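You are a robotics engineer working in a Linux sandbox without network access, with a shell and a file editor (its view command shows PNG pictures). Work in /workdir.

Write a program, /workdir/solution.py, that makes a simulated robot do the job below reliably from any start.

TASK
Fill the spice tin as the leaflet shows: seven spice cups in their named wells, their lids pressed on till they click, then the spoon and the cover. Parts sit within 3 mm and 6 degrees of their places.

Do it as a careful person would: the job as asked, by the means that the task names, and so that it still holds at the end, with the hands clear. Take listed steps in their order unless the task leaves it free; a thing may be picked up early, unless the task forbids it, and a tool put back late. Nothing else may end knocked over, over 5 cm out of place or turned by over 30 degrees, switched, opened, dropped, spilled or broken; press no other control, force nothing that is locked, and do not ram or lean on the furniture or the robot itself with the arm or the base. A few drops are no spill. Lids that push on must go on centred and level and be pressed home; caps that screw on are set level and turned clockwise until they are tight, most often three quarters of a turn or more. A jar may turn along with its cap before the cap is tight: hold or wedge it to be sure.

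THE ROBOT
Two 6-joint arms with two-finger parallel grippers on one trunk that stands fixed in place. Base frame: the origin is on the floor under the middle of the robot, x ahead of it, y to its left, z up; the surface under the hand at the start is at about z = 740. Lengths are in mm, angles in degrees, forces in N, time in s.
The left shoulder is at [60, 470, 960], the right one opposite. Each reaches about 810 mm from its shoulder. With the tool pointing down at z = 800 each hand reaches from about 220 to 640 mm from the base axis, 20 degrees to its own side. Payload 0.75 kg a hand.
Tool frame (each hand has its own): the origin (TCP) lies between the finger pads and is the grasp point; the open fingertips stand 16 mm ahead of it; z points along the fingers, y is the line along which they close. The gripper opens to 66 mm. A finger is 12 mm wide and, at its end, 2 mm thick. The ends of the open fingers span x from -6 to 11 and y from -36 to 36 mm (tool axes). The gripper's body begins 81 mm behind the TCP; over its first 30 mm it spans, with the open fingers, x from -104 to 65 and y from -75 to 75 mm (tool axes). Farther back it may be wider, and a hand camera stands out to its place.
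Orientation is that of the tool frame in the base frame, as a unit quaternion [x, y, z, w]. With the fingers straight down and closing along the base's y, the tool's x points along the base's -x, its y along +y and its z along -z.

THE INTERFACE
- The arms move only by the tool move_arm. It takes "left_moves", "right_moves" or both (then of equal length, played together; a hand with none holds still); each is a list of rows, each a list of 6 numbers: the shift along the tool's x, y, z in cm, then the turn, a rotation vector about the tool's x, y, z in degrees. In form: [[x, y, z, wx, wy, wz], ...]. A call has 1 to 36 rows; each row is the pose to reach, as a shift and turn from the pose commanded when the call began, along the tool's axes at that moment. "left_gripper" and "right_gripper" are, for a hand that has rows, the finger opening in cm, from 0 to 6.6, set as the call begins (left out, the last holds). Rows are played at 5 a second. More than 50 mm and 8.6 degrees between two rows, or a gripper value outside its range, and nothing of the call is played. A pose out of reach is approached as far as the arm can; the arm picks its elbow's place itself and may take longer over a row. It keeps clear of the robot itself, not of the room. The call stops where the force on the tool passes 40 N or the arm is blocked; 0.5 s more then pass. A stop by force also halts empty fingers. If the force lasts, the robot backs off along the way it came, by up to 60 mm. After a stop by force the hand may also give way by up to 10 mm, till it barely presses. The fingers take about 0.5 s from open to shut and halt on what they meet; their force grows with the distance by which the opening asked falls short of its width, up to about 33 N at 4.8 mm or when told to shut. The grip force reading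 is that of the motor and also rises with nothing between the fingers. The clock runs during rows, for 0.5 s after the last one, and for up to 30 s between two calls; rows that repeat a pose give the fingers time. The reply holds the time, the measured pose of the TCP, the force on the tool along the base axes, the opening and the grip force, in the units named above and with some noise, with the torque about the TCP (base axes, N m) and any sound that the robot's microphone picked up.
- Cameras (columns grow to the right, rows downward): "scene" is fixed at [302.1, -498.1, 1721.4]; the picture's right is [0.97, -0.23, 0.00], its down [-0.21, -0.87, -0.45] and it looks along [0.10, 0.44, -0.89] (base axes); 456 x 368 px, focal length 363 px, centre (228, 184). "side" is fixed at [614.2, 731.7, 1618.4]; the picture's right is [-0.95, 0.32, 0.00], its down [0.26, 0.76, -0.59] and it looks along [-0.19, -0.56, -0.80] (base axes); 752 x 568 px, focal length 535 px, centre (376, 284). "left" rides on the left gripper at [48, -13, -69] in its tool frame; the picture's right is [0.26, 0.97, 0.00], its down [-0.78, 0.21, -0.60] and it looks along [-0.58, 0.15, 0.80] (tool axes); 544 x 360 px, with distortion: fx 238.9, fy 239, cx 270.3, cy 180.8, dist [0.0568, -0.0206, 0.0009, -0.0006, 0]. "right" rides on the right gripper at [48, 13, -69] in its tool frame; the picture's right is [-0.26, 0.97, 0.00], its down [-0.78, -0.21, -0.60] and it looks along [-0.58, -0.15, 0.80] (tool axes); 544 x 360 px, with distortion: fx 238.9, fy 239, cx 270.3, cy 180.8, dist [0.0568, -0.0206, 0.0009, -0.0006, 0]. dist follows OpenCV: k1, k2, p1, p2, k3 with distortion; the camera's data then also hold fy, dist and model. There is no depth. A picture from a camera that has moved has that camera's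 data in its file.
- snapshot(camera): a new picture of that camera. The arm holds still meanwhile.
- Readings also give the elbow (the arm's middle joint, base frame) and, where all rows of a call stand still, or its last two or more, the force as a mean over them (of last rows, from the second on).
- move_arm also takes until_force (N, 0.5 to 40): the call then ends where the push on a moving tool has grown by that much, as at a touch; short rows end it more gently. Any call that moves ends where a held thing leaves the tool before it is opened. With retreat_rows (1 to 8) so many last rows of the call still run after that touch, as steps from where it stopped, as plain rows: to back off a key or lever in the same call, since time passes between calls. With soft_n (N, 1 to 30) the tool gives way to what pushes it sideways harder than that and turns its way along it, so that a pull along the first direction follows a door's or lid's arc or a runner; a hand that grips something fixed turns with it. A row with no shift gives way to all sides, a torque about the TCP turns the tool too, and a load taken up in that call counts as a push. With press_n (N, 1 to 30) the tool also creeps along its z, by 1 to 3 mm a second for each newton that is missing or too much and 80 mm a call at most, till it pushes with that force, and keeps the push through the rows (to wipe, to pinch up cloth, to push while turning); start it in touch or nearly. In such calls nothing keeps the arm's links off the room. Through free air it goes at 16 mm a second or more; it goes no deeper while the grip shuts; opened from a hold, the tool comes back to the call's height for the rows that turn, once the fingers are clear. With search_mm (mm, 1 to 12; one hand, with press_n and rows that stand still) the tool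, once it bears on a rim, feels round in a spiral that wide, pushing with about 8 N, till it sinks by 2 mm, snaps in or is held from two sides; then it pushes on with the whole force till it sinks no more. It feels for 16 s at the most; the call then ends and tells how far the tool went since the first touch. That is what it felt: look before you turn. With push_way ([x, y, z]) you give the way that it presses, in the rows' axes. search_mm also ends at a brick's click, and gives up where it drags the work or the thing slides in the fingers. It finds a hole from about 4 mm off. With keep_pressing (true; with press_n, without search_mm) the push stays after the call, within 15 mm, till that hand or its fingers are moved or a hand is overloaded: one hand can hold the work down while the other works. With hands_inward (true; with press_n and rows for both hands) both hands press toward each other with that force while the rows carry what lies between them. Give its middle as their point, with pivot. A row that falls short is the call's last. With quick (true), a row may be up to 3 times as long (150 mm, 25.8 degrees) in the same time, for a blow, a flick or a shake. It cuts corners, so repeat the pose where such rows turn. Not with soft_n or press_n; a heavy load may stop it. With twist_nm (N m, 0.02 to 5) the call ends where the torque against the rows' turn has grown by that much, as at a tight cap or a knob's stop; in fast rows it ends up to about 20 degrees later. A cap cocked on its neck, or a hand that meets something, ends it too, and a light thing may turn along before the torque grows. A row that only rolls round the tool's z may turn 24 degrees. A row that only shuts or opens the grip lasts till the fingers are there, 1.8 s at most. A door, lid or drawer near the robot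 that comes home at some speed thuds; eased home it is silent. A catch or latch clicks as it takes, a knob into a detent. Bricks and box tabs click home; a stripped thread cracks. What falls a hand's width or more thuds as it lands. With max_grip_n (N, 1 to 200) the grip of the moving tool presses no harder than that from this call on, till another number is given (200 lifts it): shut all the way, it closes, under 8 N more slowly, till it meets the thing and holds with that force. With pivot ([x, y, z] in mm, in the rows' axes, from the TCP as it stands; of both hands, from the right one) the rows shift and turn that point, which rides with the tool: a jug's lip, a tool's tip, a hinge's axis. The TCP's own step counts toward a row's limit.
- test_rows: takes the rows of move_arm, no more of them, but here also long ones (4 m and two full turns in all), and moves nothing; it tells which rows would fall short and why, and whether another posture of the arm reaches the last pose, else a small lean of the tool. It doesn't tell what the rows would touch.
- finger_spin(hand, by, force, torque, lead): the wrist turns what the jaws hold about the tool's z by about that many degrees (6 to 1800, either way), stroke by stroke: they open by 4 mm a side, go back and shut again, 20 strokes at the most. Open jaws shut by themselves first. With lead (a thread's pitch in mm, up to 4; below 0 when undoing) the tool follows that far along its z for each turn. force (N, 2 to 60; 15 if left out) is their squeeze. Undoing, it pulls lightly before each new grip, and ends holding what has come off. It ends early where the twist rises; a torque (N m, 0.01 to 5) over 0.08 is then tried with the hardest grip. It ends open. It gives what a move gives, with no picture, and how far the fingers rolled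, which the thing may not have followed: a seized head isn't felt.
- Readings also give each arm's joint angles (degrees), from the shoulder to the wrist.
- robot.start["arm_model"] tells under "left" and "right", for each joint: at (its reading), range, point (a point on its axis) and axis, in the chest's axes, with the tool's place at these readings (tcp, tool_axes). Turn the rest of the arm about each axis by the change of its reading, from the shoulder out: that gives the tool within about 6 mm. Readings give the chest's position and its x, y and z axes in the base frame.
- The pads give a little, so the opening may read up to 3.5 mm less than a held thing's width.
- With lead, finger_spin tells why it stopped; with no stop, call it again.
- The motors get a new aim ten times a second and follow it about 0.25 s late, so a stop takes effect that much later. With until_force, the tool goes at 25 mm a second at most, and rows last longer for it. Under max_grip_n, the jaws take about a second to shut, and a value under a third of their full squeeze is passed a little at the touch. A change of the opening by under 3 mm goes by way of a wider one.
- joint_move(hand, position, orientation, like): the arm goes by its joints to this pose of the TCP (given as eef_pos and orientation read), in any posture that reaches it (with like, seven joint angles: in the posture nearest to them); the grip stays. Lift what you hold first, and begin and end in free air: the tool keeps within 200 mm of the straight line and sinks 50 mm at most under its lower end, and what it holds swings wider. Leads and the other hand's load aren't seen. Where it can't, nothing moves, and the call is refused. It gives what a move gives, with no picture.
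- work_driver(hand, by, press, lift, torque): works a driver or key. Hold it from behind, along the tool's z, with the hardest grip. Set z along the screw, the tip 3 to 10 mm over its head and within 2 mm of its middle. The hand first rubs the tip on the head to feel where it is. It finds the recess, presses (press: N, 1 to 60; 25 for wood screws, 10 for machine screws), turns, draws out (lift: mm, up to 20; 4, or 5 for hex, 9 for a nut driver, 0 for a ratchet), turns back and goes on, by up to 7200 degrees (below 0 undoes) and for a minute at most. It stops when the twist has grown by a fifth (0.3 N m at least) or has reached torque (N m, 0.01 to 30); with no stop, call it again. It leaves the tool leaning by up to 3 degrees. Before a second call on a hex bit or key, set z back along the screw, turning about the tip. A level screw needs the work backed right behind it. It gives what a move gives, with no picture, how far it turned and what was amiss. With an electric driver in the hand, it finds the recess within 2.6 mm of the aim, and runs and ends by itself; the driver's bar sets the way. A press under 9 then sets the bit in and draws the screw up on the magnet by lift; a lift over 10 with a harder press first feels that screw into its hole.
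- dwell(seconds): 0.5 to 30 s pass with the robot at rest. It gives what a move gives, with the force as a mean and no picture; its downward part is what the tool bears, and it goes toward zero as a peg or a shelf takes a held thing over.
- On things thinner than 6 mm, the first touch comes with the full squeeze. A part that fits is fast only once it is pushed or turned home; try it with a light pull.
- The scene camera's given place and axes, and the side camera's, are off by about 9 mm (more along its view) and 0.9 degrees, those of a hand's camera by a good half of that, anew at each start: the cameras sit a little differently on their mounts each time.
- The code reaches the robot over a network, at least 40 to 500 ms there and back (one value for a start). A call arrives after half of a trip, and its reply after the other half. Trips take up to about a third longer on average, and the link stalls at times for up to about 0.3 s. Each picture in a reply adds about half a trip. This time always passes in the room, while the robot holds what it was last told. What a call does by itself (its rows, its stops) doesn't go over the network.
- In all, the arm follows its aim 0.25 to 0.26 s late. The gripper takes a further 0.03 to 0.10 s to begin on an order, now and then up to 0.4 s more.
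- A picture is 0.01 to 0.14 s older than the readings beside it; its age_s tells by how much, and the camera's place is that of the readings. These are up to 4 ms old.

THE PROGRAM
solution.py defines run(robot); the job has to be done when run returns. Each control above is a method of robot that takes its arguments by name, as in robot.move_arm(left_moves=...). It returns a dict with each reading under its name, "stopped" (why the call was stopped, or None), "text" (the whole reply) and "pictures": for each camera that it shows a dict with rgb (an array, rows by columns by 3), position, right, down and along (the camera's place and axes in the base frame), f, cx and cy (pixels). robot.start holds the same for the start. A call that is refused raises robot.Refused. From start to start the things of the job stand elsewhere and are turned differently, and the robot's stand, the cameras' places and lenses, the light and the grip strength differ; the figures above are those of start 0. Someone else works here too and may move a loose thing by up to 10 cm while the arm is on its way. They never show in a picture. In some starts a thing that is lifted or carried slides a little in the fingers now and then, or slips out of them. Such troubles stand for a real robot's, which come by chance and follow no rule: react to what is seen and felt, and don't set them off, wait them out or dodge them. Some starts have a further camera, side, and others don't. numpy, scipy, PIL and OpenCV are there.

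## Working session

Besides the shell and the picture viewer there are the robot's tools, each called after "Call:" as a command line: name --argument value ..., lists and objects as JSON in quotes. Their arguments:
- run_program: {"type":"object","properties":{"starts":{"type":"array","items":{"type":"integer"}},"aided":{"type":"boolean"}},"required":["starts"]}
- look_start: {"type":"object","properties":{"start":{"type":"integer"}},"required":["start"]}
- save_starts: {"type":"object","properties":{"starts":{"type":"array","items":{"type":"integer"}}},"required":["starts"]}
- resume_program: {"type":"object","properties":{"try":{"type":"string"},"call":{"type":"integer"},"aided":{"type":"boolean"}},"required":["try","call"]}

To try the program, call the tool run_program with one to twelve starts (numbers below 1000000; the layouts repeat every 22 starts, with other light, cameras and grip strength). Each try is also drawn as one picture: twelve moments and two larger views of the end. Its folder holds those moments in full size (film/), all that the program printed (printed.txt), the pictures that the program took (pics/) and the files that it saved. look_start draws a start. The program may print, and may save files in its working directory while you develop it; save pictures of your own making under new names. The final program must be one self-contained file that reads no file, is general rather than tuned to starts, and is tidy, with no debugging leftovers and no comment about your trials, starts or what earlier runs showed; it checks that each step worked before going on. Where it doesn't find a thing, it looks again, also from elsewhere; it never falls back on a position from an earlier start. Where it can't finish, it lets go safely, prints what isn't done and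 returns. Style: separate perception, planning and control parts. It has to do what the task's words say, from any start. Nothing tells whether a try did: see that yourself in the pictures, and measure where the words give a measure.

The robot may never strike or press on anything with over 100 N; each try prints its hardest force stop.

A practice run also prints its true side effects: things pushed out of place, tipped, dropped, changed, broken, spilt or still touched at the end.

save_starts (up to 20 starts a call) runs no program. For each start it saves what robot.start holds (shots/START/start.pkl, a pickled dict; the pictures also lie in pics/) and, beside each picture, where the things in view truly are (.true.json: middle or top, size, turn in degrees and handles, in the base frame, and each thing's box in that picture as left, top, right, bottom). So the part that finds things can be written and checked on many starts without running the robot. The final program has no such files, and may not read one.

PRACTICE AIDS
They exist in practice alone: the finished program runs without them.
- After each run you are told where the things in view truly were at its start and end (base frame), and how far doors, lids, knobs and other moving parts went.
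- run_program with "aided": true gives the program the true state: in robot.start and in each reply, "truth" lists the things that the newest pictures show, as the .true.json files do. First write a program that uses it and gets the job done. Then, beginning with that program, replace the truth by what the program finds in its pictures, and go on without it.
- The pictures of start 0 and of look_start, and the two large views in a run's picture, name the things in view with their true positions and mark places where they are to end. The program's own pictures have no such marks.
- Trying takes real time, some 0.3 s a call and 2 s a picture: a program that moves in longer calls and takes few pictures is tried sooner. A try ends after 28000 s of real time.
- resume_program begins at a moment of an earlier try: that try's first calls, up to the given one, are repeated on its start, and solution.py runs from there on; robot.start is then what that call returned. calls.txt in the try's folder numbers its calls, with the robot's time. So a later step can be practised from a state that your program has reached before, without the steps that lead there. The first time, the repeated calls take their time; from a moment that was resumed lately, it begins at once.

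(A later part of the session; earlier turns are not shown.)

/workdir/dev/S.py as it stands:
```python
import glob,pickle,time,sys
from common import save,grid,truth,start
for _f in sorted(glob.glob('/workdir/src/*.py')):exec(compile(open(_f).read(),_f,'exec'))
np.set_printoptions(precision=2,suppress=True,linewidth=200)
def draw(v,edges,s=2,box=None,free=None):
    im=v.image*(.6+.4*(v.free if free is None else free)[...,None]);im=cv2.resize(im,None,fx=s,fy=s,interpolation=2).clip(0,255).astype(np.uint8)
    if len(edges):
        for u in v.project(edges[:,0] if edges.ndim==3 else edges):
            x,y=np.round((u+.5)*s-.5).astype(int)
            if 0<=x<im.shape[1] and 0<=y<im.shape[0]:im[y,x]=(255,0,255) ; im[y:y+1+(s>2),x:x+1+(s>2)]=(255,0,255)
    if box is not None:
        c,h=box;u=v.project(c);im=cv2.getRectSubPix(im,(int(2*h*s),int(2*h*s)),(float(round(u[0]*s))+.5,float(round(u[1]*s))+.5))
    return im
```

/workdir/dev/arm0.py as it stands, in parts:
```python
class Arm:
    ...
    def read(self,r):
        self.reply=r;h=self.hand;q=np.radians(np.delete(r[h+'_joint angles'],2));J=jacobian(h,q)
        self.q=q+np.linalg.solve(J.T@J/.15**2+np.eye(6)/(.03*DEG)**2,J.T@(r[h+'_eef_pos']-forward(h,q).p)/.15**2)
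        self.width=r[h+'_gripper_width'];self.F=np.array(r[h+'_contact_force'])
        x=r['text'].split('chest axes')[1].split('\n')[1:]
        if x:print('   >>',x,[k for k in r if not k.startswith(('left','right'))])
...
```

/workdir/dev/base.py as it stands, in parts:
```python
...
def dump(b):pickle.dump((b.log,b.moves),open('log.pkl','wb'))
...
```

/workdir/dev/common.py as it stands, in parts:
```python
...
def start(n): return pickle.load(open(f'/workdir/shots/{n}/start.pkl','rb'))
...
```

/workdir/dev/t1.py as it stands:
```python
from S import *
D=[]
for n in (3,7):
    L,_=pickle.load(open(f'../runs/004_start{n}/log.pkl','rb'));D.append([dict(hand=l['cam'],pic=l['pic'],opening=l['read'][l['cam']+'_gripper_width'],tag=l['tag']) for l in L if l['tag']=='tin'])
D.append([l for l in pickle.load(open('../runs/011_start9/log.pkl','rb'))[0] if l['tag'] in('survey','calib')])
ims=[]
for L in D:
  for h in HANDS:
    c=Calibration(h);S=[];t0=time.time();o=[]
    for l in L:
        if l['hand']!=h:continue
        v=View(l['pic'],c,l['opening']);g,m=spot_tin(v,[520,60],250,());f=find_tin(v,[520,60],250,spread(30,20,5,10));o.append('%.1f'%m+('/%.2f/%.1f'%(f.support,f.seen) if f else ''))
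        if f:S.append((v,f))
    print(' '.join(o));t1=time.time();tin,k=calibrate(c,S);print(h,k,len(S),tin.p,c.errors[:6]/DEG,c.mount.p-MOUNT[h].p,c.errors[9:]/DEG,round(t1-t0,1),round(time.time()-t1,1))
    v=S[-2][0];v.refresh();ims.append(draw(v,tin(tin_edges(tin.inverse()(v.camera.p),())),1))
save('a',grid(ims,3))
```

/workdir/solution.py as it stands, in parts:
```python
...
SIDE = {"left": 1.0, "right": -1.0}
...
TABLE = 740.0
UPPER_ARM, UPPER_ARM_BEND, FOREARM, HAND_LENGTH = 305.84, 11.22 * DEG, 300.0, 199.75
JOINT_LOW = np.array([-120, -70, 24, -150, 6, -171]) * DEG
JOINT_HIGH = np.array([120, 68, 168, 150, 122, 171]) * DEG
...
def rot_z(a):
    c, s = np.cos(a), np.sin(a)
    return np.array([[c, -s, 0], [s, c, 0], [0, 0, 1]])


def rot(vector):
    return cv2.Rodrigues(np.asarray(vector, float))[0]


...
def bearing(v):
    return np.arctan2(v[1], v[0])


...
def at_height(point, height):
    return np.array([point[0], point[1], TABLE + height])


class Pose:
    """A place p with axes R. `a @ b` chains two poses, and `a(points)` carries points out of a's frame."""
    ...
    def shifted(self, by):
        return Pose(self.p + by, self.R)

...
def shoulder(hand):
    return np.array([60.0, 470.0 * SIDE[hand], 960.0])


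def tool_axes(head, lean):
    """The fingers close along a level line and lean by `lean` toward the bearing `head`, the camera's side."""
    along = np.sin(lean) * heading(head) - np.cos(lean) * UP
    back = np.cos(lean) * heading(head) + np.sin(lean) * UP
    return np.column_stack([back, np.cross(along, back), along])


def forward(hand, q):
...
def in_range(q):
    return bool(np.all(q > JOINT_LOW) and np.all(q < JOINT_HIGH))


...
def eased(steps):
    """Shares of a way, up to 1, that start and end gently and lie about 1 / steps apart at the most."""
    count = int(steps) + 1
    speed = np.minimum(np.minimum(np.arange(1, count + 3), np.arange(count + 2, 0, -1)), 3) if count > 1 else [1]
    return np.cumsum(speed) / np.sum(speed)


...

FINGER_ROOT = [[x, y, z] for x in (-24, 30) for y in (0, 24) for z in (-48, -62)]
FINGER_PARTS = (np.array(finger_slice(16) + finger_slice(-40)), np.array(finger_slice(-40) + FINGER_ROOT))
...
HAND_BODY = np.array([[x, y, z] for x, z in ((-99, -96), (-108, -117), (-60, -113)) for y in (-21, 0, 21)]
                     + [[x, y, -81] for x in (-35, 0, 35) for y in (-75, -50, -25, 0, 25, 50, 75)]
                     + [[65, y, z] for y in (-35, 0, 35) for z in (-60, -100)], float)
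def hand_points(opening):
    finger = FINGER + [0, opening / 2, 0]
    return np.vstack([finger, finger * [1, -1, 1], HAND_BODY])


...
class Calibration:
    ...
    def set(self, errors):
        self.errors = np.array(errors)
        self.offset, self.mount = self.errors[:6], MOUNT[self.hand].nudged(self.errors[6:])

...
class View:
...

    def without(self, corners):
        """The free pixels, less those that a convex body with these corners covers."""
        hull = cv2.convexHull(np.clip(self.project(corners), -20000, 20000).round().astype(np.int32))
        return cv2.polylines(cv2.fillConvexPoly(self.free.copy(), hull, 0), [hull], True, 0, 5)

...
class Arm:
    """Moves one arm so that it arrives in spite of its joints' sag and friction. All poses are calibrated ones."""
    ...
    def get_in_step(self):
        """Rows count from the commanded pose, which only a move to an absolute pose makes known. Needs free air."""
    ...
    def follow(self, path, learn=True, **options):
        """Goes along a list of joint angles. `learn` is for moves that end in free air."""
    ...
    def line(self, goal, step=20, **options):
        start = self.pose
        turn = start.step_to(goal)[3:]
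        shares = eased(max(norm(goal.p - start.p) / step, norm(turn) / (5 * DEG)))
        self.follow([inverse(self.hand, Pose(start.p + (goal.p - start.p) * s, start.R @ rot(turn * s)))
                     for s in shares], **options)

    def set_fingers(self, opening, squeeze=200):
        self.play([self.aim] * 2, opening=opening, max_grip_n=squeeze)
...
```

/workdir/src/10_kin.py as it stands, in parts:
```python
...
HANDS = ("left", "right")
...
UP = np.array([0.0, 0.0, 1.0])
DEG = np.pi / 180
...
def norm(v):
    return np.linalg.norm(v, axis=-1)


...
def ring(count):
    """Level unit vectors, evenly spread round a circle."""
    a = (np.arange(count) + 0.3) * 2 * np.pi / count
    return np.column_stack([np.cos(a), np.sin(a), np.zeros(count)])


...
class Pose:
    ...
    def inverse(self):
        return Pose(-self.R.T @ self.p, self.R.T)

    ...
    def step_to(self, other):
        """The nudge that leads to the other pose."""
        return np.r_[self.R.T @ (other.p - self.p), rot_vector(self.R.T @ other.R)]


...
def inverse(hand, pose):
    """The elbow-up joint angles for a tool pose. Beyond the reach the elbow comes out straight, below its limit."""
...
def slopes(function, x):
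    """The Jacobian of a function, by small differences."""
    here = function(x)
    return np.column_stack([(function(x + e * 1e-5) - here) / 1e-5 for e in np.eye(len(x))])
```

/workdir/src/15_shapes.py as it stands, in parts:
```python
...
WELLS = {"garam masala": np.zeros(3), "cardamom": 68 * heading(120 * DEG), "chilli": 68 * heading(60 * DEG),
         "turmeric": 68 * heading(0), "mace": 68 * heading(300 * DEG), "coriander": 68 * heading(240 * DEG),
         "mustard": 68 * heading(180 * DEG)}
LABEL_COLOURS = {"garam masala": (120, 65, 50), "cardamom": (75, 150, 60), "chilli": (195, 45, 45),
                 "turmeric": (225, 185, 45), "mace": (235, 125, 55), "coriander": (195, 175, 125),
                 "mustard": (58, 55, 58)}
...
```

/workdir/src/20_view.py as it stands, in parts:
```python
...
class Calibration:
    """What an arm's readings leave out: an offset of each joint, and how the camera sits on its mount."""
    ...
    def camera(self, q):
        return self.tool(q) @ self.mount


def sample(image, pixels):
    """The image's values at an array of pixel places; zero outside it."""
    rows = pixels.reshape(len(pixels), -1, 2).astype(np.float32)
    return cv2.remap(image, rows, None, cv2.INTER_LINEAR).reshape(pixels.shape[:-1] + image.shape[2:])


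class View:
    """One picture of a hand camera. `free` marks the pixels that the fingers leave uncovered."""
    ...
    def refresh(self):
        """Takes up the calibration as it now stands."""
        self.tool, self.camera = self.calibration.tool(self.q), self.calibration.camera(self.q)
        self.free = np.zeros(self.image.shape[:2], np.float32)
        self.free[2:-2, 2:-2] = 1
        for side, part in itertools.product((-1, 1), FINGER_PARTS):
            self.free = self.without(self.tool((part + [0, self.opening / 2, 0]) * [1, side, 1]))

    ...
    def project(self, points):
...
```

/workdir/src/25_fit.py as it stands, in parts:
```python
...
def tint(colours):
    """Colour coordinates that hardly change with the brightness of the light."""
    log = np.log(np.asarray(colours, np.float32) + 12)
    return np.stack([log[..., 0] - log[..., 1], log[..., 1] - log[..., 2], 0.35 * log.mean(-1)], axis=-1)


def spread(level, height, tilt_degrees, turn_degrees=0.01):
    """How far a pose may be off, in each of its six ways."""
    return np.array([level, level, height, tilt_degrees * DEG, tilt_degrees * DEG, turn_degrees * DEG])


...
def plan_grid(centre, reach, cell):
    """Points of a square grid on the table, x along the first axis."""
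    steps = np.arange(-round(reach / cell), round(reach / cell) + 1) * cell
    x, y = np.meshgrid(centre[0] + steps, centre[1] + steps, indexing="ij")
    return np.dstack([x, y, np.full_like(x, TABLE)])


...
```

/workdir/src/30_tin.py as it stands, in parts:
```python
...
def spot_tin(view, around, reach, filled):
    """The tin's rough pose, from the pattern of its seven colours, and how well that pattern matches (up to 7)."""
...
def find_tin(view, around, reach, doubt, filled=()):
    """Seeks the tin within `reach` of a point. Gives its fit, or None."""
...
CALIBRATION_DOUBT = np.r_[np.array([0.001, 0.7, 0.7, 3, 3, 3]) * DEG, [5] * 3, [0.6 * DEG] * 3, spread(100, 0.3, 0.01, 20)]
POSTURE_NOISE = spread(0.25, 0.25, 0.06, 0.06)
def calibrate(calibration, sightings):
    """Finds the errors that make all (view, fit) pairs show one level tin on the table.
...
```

View /workdir/tmp/a.png

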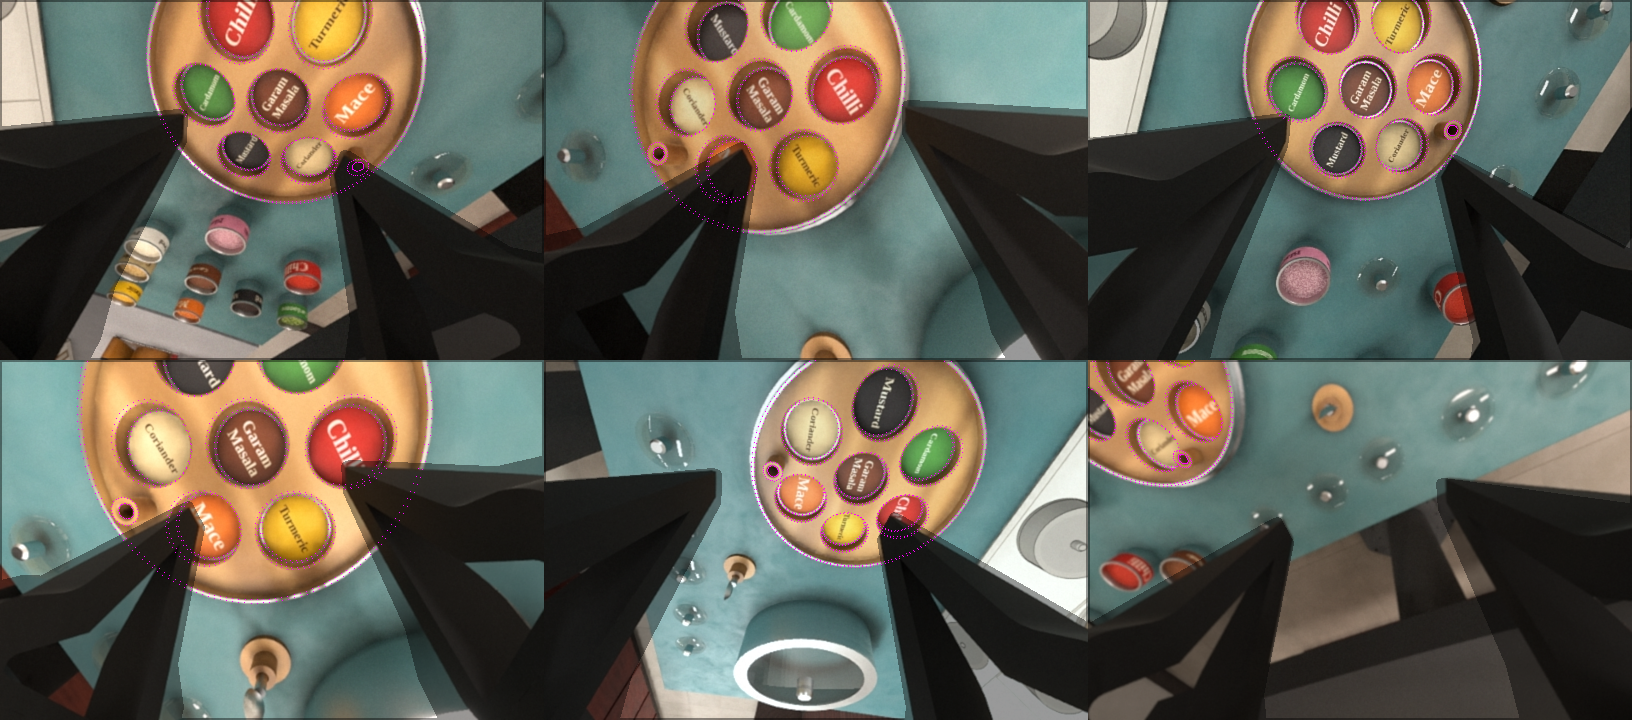

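```bash
cd /workdir/dev && cat > t2.py <<'E'
exec(open('t1.py').read().split('ims=[]')[0])
ims=[];ALL=[]
for L in D:
  for h in HANDS:
    c=Calibration(h);V=[View(l['pic'],c,l['opening']) for l in L if l['hand']==h];F=[find_tin(v,[520,60],250,spread(30,20,5,10)) for v in V];G=[spot_tin(v,[520,60],250,())[0] for v in V]
    tin,k=calibrate(c,[(v,f) for v,f in zip(V,F) if f]);C=[];o=[]
    for v,f,g in zip(V,F,G):
        w=copy.copy(v);w.refresh();t=v.camera@w.camera.inverse()@tin;ALL.append((v,t))
        if not f:o.append((t.step_to(g)/np.repeat([1,DEG],3)).round().astype(int).tolist())
        row=[]
        for P in [W+17*ring(40)+4*UP for W in WELLS.values()]+[ring(40)*101+18*UP]:
            px=w.project(tin(P));s=sample(v.image,px)[sample(w.free,px)>.99];row.append(np.median(s,0) if len(s)>20 else [np.nan]*3)
        C.append(row)
    print(h,str(o[:7]).replace(' ',''));print('  ',str(np.nanmedian(C,0).astype(int).tolist()).replace(' ',''))
E
python t2.py
```

```text
left [[2,3,2,-1,3,11],[6,9,1,-1,2,7],[2,11,1,-1,2,1],[2,11,0,-2,1,5],[-1,11,2,0,3,1],[2,12,-1,-1,2,1],[0,12,-2,-1,2,1]]
   [[131,81,62],[89,136,67],[200,69,59],[246,187,68],[236,124,66],[206,172,121],[63,56,52],[181,129,82]]
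right [[-2,12,3,-1,0,1],[3,9,6,-2,0,7],[0,12,3,-1,0,1],[-4,13,1,-2,0,7],[5,13,1,-2,0,2],[0,14,6,-2,1,8],[-4,16,-2,-1,-1,0]]
   [[147,87,65],[106,155,81],[234,76,65],[254,214,82],[253,147,76],[233,198,142],[81,71,65],[212,156,102]]
left [[5,12,-7,-3,-1,-1],[6,-10,-2,-3,0,3],[2,11,-3,-3,0,3],[-3,16,-9,-2,0,-2],[4,17,-5,-3,0,3],[3,12,1,-4,-1,3],[-2,11,-2,-3,0,3]]
   [[125,83,66],[85,138,72],[191,69,60],[232,188,73],[224,128,73],[193,169,123],[57,55,53],[170,131,87]]
right [[7,-6,6,-2,2,-9],[3,11,7,-2,3,6],[3,13,4,-2,2,2],[3,15,1,-2,3,7],[7,15,-1,-2,2,3],[1,-14,5,-2,2,-3],[4,16,0,-2,3,6]]
   [[147,87,64],[102,157,78],[222,69,58],[251,212,82],[252,150,81],[237,202,144],[74,66,62],[208,155,102]]
left [[208,-247,29,-1,-4,23],[21,12,-9,-2,-3,3],[106,-24,17,4,-2,-132],[15,16,-22,-3,-2,3],[-148,-358,-12,-2,-4,-92],[-142,-303,-14,-5,0,88],[-1,15,-3,-1,-3,3]]
   [[149,101,81],[98,163,84],[224,77,66],[246,215,100],[245,157,95],[226,207,161],[69,67,66],[200,162,116]]
right [[22,-273,29,1,4,91],[319,-355,5,0,4,110],[284,-286,15,2,3,109],[221,-9,19,-4,1,-115],[145,-350,17,-4,-3,-140],[-14,28,-20,-3,0,-1],[304,-256,-3,-3,1,30]]
   [[132,80,55],[92,141,66],[199,75,55],[237,177,38],[234,117,50],[206,171,118],[68,60,53],[179,130,83]]
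```

```bash
cd /workdir && cat > dev/ed.py <<'E'
def ed(f,*pairs):
    import glob
    p=glob.glob('/workdir/src/'+f+'*')[0];s=open(p).read()
    for a,b in zip(pairs[::2],pairs[1::2]):
        if isinstance(a,tuple):
            i=s.index(a[0]);j=s.index(a[1],i+len(a[0])) if a[1] else len(s);s=s[:i]+b+s[j:]
        else:
            assert s.count(a)==1,(s.count(a),a);s=s.replace(a,b)
    open(p,'w').write(s)
E
cd dev && python - <<'E'
from ed import ed
ed('15',('LABEL_COLOURS =','SOCKET ='),'''LABEL_COLOURS = {"garam masala": (138, 86, 65), "cardamom": (95, 148, 74), "chilli": (211, 72, 60),
                 "turmeric": (244, 198, 73), "mace": (240, 137, 73), "coriander": (217, 186, 135),
                 "mustard": (68, 62, 58)}
WOOD_COLOUR = (192, 144, 95)
''')
ed('30',('    cell, border = 3.0, 23','    size, best'),'''    cell, border = 3.0, 23
    grid, maps = plan_grid(around, reach + cell * border, cell), []
    for name, share in zip(WELLS, colour_shares(view.image, [*LABEL_COLOURS.values(), WOOD_COLOUR])):
        pixels = view.project(grid + UP * (42 if name in filled else 10))
        maps.append(disc_mean(sample((share - 0.25) * view.free, pixels), 24 / cell))
''','    if match < 1.5:','    if match < 0.6:',' (up to 7)','')
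ed('25','def spread(','''def colour_shares(image, colours):
    """For each of the colours, how surely each pixel shows it rather than another of them, or none."""
    tints = tint(image)
    odds = np.array([np.exp(-(norm(tints - tint(colour)) / 0.14) ** 2) for colour in colours])
    return odds / (odds.sum(0) + 0.002)


def disc_mean(image, radius, hole=-1):
    """The mean over a disc, or over a ring, round each pixel."""
    steps = np.arange(-int(radius), int(radius) + 1)
    distance = np.hypot(*np.meshgrid(steps, steps))
    kernel = ((distance <= radius) & (distance > hole)).astype(np.float32)
    return cv2.filter2D(image.astype(np.float32), -1, kernel / kernel.sum())


def spread(''')
E
python t2.py | grep -v '^   '; python t1.py | grep -v '^[lr]'
```

```text
left []
right []
left []
right []
left [[239,-255,32,0,-4,-7],[-12,-6,11,0,-3,-2],[-91,-360,-11,-3,5,138],[-107,-290,-13,-5,1,87]]
right [[173,-153,17,2,4,121],[322,38,-13,-2,3,30],[213,164,7,3,3,129],[204,-8,19,-4,1,-120],[92,-342,-2,-2,3,114],[284,-279,-2,-2,3,70],[330,-132,-4,-4,-2,-118]]
3.2/0.78/0.8 2.1/0.83/0.6 3.2/0.72/0.9 3.0/0.75/0.8 2.8/0.72/0.9 2.9/0.69/0.9 2.8/0.83/0.7 3.0/0.69/0.9 2.9/0.73/0.8 3.4/0.76/0.9 3.3/0.70/0.9 2.7/0.78/0.6 2.8/0.74/0.7 3.0/0.78/0.7 3.3/0.74/0.8 3.2/0.75/0.8 3.4/0.79/0.8 2.9/0.84/0.7 2.5/0.77/0.7 3.0/0.76/0.8 2.6/0.79/0.7 2.8/0.76/0.7 3.5/0.75/0.8 3.1/0.69/0.8 2.4/0.82/0.6 3.4/0.76/0.8
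3.4/0.68/0.8 3.0/0.72/0.9 1.6/0.85/0.6 3.1/0.67/0.7 2.4/0.72/0.8 2.4/0.76/0.7 3.3/0.65/0.9 2.7/0.67/0.8 2.5/0.73/0.8 2.8/0.69/0.8 2.5/0.74/0.8 2.9/0.66/0.9 3.1/0.73/0.8 3.2/0.73/0.8 2.7/0.72/0.7 2.9/0.71/0.9 2.6/0.69/0.9 3.0/0.75/0.8 3.1/0.71/0.8 2.6/0.77/0.7 3.3/0.71/0.8 3.1/0.68/0.9 2.6/0.72/0.8 2.3/0.75/0.7 2.3/0.77/0.7 2.7/0.69/0.8
3.6/0.88/0.8 3.8/0.79/0.9 2.1/0.88/0.6 3.1/0.83/0.8 3.4/0.81/0.9 3.7/0.81/0.9 2.7/0.89/0.7 3.4/0.75/0.9 3.4/0.81/0.8 3.3/0.86/0.8 3.3/0.85/0.7 3.5/0.83/0.7 3.1/0.78/0.8 3.0/0.83/0.8 3.6/0.79/0.9 3.1/0.83/0.8 3.2/0.81/0.8 3.0/0.86/0.7 2.8/0.88/0.7 3.3/0.83/0.8 3.0/0.86/0.7 2.9/0.79/0.8 3.5/0.84/0.8 3.6/0.78/0.7 2.5/0.88/0.6 3.5/0.83/0.8
3.0/0.72/0.9 2.9/0.72/0.8 1.6/0.85/0.6 2.6/0.71/0.8 2.3/0.71/0.8 2.5/0.74/0.8 3.0/0.66/0.9 2.5/0.69/0.7 2.3/0.74/0.8 2.3/0.75/0.8 2.7/0.71/0.8 2.7/0.71/0.8 2.9/0.67/0.9 3.3/0.68/0.9 2.9/0.76/0.8 3.0/0.73/0.9 2.8/0.72/0.7 2.6/0.70/0.8 2.5/0.72/0.9 2.7/0.74/0.8 2.8/0.70/0.8 2.2/0.73/0.7 3.2/0.68/0.9 2.9/0.66/0.9 2.0/0.76/0.7 2.7/0.68/0.8
0.6 1.4/0.69/0.4 2.4/0.72/1.0 0.6 3.2/0.73/0.9 1.8/0.73/0.5 0.8 1.0 2.8/0.76/0.9 2.0/0.84/0.7 1.2/0.79/0.6 3.1/0.70/0.8 1.6/0.87/0.7 2.8/0.71/0.8 3.2/0.74/0.9 2.7/0.75/0.8
0.3 0.9 1.0 0.9 0.8/0.57/0.4 2.4/0.57/0.9 1.1 0.8 3.2/0.63/0.8 0.9 2.7/0.60/0.8 1.3/0.64/0.4 2.1/0.58/0.6 1.0
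```

```bash
cd /workdir && cat > src/50_paths.py <<'E'


# ======================================================================================================================
# Planning: paths, and places to look from
# ======================================================================================================================

CRUISE = 112.0      # an empty hand clears everything on the table at this height


def swung(hand, point, swing, lean):
    """The tool at a point, its lean swung inward from the arm's own bearing."""
    return Pose(point, tool_axes(bearing(point - shoulder(hand)) - SIDE[hand] * swing, lean))


def rest_pose(hand):
    return swung(hand, np.array([330, SIDE[hand] * 500, 1040.0]), 60 * DEG, 10 * DEG)


def reachable(hand, pose):
    return in_range(inverse(hand, pose))


def aloft(pose):
    return pose.shifted(UP * max(0, TABLE + CRUISE - pose(hand_points(66))[:, 2].min()))


def straight_path(hand, start, goal, step=25):
    turn = start.step_to(goal)[3:]
    return [inverse(hand, Pose(start.p + (goal.p - start.p) * s, start.R @ rot(turn * s)))
            for s in eased(max(norm(goal.p - start.p) / step, norm(turn) / (5 * DEG)))]


def travel_path(hand, start, goal):
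    """Takes an empty hand up, across by its joints, and down."""
    up, over = aloft(start), aloft(goal)
    a, b = inverse(hand, up), inverse(hand, over)
    shares = eased(max(norm(over.p - up.p) / 38, abs(b - a).max() / (7 * DEG)))
    return (straight_path(hand, start, up) + [inverse(hand, aloft(forward(hand, a + (b - a) * s))) for s in shares]
            + straight_path(hand, over, goal))


def lookouts(view, centre, sideways, heights):
    """The views that this camera would have from safe poses on the robot's side of a point."""
    hand, views = view.calibration.hand, []
    for dx, dy, height, swing, lean in itertools.product(range(-280, 30, 50), sideways, heights,
                                                         (15, 45, 80, 120), (0, 15, 30, 45, 58)):
        pose = swung(hand, at_height(centre + [dx, SIDE[hand] * dy, 0], height), swing * DEG, lean * DEG)
        body = pose(HAND_BODY)
        if body[:, 0].min() > 170 and body[:, 2].min() > TABLE + CRUISE + 15 and reachable(hand, pose):
            views.append(view.foreseen_from(pose))
    return views


def shortest_round(start, views):
    """The views' tool poses, each the nearest to the one before."""
    poses, left = [start], [view.tool for view in views]
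    while left:
        poses.append(left.pop(np.argmin([norm(poses[-1].step_to(p) * np.repeat([1, 300], 3)) for p in left])))
    return poses[1:]


def plain_sight(view, points, free):
    """Which points of the table a view shows uncovered and from well above."""
    rays = view.camera.p - points
    return (sample(free, view.project(points)) > 0.99) & (norm(rays[..., :2]) < 0.9 * rays[..., 2])


def survey_poses(view, centre, points, earlier, count, height):
    """Poses that between them show the most of those points that the earlier views have shown least."""
    free = cv2.erode(view.free, np.ones((41, 41)))
    views = lookouts(view, centre, range(-60, 560, 75), [height])
    shown = np.array([plain_sight(v, points, free) for v in views])
    worth, chosen = 0.2 ** sum((plain_sight(v, points, free) for v in earlier), np.zeros(len(points))), []
    for _ in range(count):
        best = np.argmax(shown @ worth)
        worth = np.where(shown[best], 0.2 * worth, worth)
        chosen.append(views[best])
    return shortest_round(view.tool, chosen)


def calibration_poses(view, centre, count):
    """Poses that show the tin, and between them tell the most about the arm's errors."""
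    hand, marks, options = view.calibration.hand, at_height(centre, 15) + np.vstack([ring(12) * 100, ring(6) * 55]), []
    for v in lookouts(view, centre, range(-100, 260, 50), (150, 210, 280)):
        ray = v.camera.p - at_height(centre, 15)
        if sample(v.free, v.project(marks)).mean() > 0.8 and norm(ray[:2]) < 0.9 * ray[2]:
            seen = v.camera.inverse() @ Pose(centre)
            J = slopes(lambda x: Pose(centre).step_to(Calibration(hand, x).camera(v.q) @ seen), view.calibration.errors)
            J = J * CALIBRATION_DOUBT[:12] / (POSTURE_NOISE[:, None] * max(1, norm(ray) / 220) ** 2)
            options.append((v, J.T @ J))
    known, chosen = np.eye(12), []
    for _ in range(min(count, len(options))):
        v, gain = options.pop(np.argmin([np.trace(np.linalg.inv(known + gain)) for _, gain in options]))
        known += gain
        chosen.append(v)
    return shortest_round(view.tool, chosen)
E
cd dev && python - <<'E'
from ed import ed
ed('10','[-120, -70, 24, -150, 6, -171]','[-120, -70, 24, -150, 18, -171]')
ed('20','    def without(','''    def foreseen_from(self, tool):
        """A stand-in for the view from another pose of the tool: the same lens and fingers."""
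        view = copy.copy(self)
        view.q = inverse(self.calibration.hand, tool) - self.calibration.offset
        view.tool, view.camera = tool, tool @ self.calibration.mount
        return view

    def without(''')
ed('15','for x in (-24, 30) for y in (0, 24) for z in (-48, -62)]','for x, y in ((-24, 0), (-24, 24), (24, 1), (30, 4), (30, 24)) for z in (-48, -60)]')
ed('60',('        start = self.pose\n','    def set_fingers'),'''        self.follow(straight_path(self.hand, self.pose, goal, step), **options)

    def travel(self, goal, **options):
        self.follow(travel_path(self.hand, self.pose, goal), **options)

''')
open('../src/30_tin.py','a').write('''

def match_waists(calibrations, tins):
    """Sets both waists' offsets so that the arms agree on the tin's pose, and gives that pose."""
    def turned(hand, angle):
        return Pose(shoulder(hand), rot_z(angle)) @ Pose(-shoulder(hand)) @ tins[hand]

    def misses(angles):
        step = turned("left", angles[0]).step_to(turned("right", angles[1]))
        return np.r_[step[:2] / 2, step[5] / (0.5 * DEG), angles / (1.5 * DEG)]

    result = least_squares(misses, np.zeros(2))
    angles = result.x if norm(result.fun) < 4.5 else np.zeros(2)      # otherwise the tin was moved in between
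    for hand, angle in zip(HANDS, angles):
        calibrations[hand].set(calibrations[hand].errors + np.eye(12)[0] * angle)
    return turned("left", angles[0])
''')
E
cd .. && cat > dev/x.py <<'E'
import pickle,time
LOG=[]
np.set_printoptions(precision=2,suppress=True,linewidth=200)
def run(robot):
    A={h:Arm(robot,h) for h in HANDS};T=[];tins={}
    def note(r):
        for t in r.get('truth',[]):
            if not any(o['name']==t['name'] and norm(np.subtract(o['centre'],t['centre']))<30 for o in T):T.append(t)
    note(robot.start)
    def snap(a,tag):
        r=robot.snapshot(camera=a.hand);note(r);LOG.append(dict(hand=a.hand,tag=tag,pic=r['pictures'][a.hand],opening=a.opening,truth=r.get('truth')));return View(r['pictures'][a.hand],a.calibration,a.opening)
    try:
        for a in A.values():a.get_in_step()
        A['left'].travel(rest_pose('left'))
        for h in HANDS[::-1]:
            a=A[h];s=SIDE[h];V=[];S=[];D=spread(30,20,5,10)
            for x in (450,380,520):
                a.travel(swung(h,np.array([x,60+s*110,1010.]),15*DEG,35*DEG));v=snap(a,'seek');V.append(v);f=find_tin(v,[520,60],250,D)
                if f:break
            S=[(v,f)];c=f.pose.p
            for P in calibration_poses(v,c,7):
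                a.travel(P);v=snap(a,'calib');V.append(v);f=find_tin(v,c,150,D)
                if f:S.append((v,f))
            tin,k=calibrate(a.calibration,S);tins[h]=tin;print(h,k,len(S),a.calibration.errors/np.repeat([DEG,1,DEG],[6,3,3]))
            for v in V:v.refresh()
            pts=np.array([at_height(tin.p+[x,s*y,0],20) for x in range(-220,260,40) for y in range(0,600,40)]);pts=pts[norm((pts-shoulder(h))[:,:2])<750]
            for P in survey_poses(v,tin.p,pts,V,5,260):a.travel(P);v=snap(a,'survey')
            near=lambda n:sorted([t for t in T if t['name'].endswith(n) and 300<norm((t['centre']-shoulder(h))[:2])<660],key=lambda t:-s*t['centre'][1])
            for t in near('lid')[:2]+(near('spoon')+near('cover') if h=='right' else near('cup')[1:5:3]):
                p=at_height(t['centre'],130 if t['name']!='tin cover' else 170);r=norm((p-shoulder(h))[:2]);P=swung(h,p,(15 if r>500 else 60)*DEG,28*DEG)
                if reachable(h,P):
                    a.travel(P);snap(a,t['name'])
                    if t['name'] in('cup lid','spice spoon'):a.line(Pose(at_height(p,t['size'][2]+40),P.R));snap(a,'close')
            a.travel(rest_pose(h))
        tin=match_waists({h:A[h].calibration for h in HANDS},tins);print(tin.p,bearing(tin.R[:,0])/DEG,[A[h].calibration.errors[0]/DEG for h in HANDS])
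    finally:pickle.dump((LOG,T,{h:A[h].calibration.errors for h in HANDS},(tin.p,tin.R)),open('log.pkl','wb'))
E
cat src/*.py dev/x.py > solution.py; cd dev; cat > t3.py <<'E'
from S import *
L=pickle.load(open('../runs/011_start9/log.pkl','rb'))[0]
v=View(L[4]['pic'],Calibration('right'),66)
for c in ([608,149,740.],[438,40,740.]):
    c=np.array(c);t=time.time();P=calibration_poses(v,c,7);print(time.time()-t)
    for p in P:print(p.p.round(),(inverse('right',p)/DEG).round())
pts=np.array([at_height(c+[x,-y,0],20) for x in range(-220,260,40) for y in range(0,600,40)]);t=time.time()
P=survey_poses(v,c,pts,[],5,260);print(time.time()-t,np.bincount(sum(plain_sight(v.foreseen_from(p),pts,cv2.erode(v.free, np.ones((41, 41)))) for p in P)))
E
python t3.py
```

```text
0.3645939826965332
[ 478. -101. 1020.] [ 36.  14.  90.  25.  35. 145.]
[ 478.  -51. 1020.] [ 40.  21.  80.  23.  38. 148.]
[478.  -1. 950.] [ 43.  29.  88.  69.  18. 101.]
[578.  49. 950.] [ 41.  52.  45.  34.  30. 139.]
[578.  -1. 890.] [ 38.  51.  52.  23.  35. 147.]
[578.  -1. 950.] [ 30.  61.  28.  53.  63. 110.]
[528. -51. 950.] [29. 40. 69. 64. 54. 89.]
0.5476810932159424
[458. -10. 890.] [ 46.  37.  72.  13.  43. 155.]
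[458.  40. 890.] [ 49.  46.  56.  11.  50. 157.]
[408.  40. 890.] [ 48.  46.  56.  27.  62. 118.]
[458.  90. 950.] [ 43.  55.  39.  55.  60. 105.]
[458. -60. 890.] [32. 52. 52. 45. 84. 78.]
[ 308. -110.  950.] [ 46.  -0. 133. 112.  22.  53.]
[358. -10. 890.] [57. 44. 54.  0. 81. 60.]
0.14638566970825195 [ 9 67 67 34  3]
```

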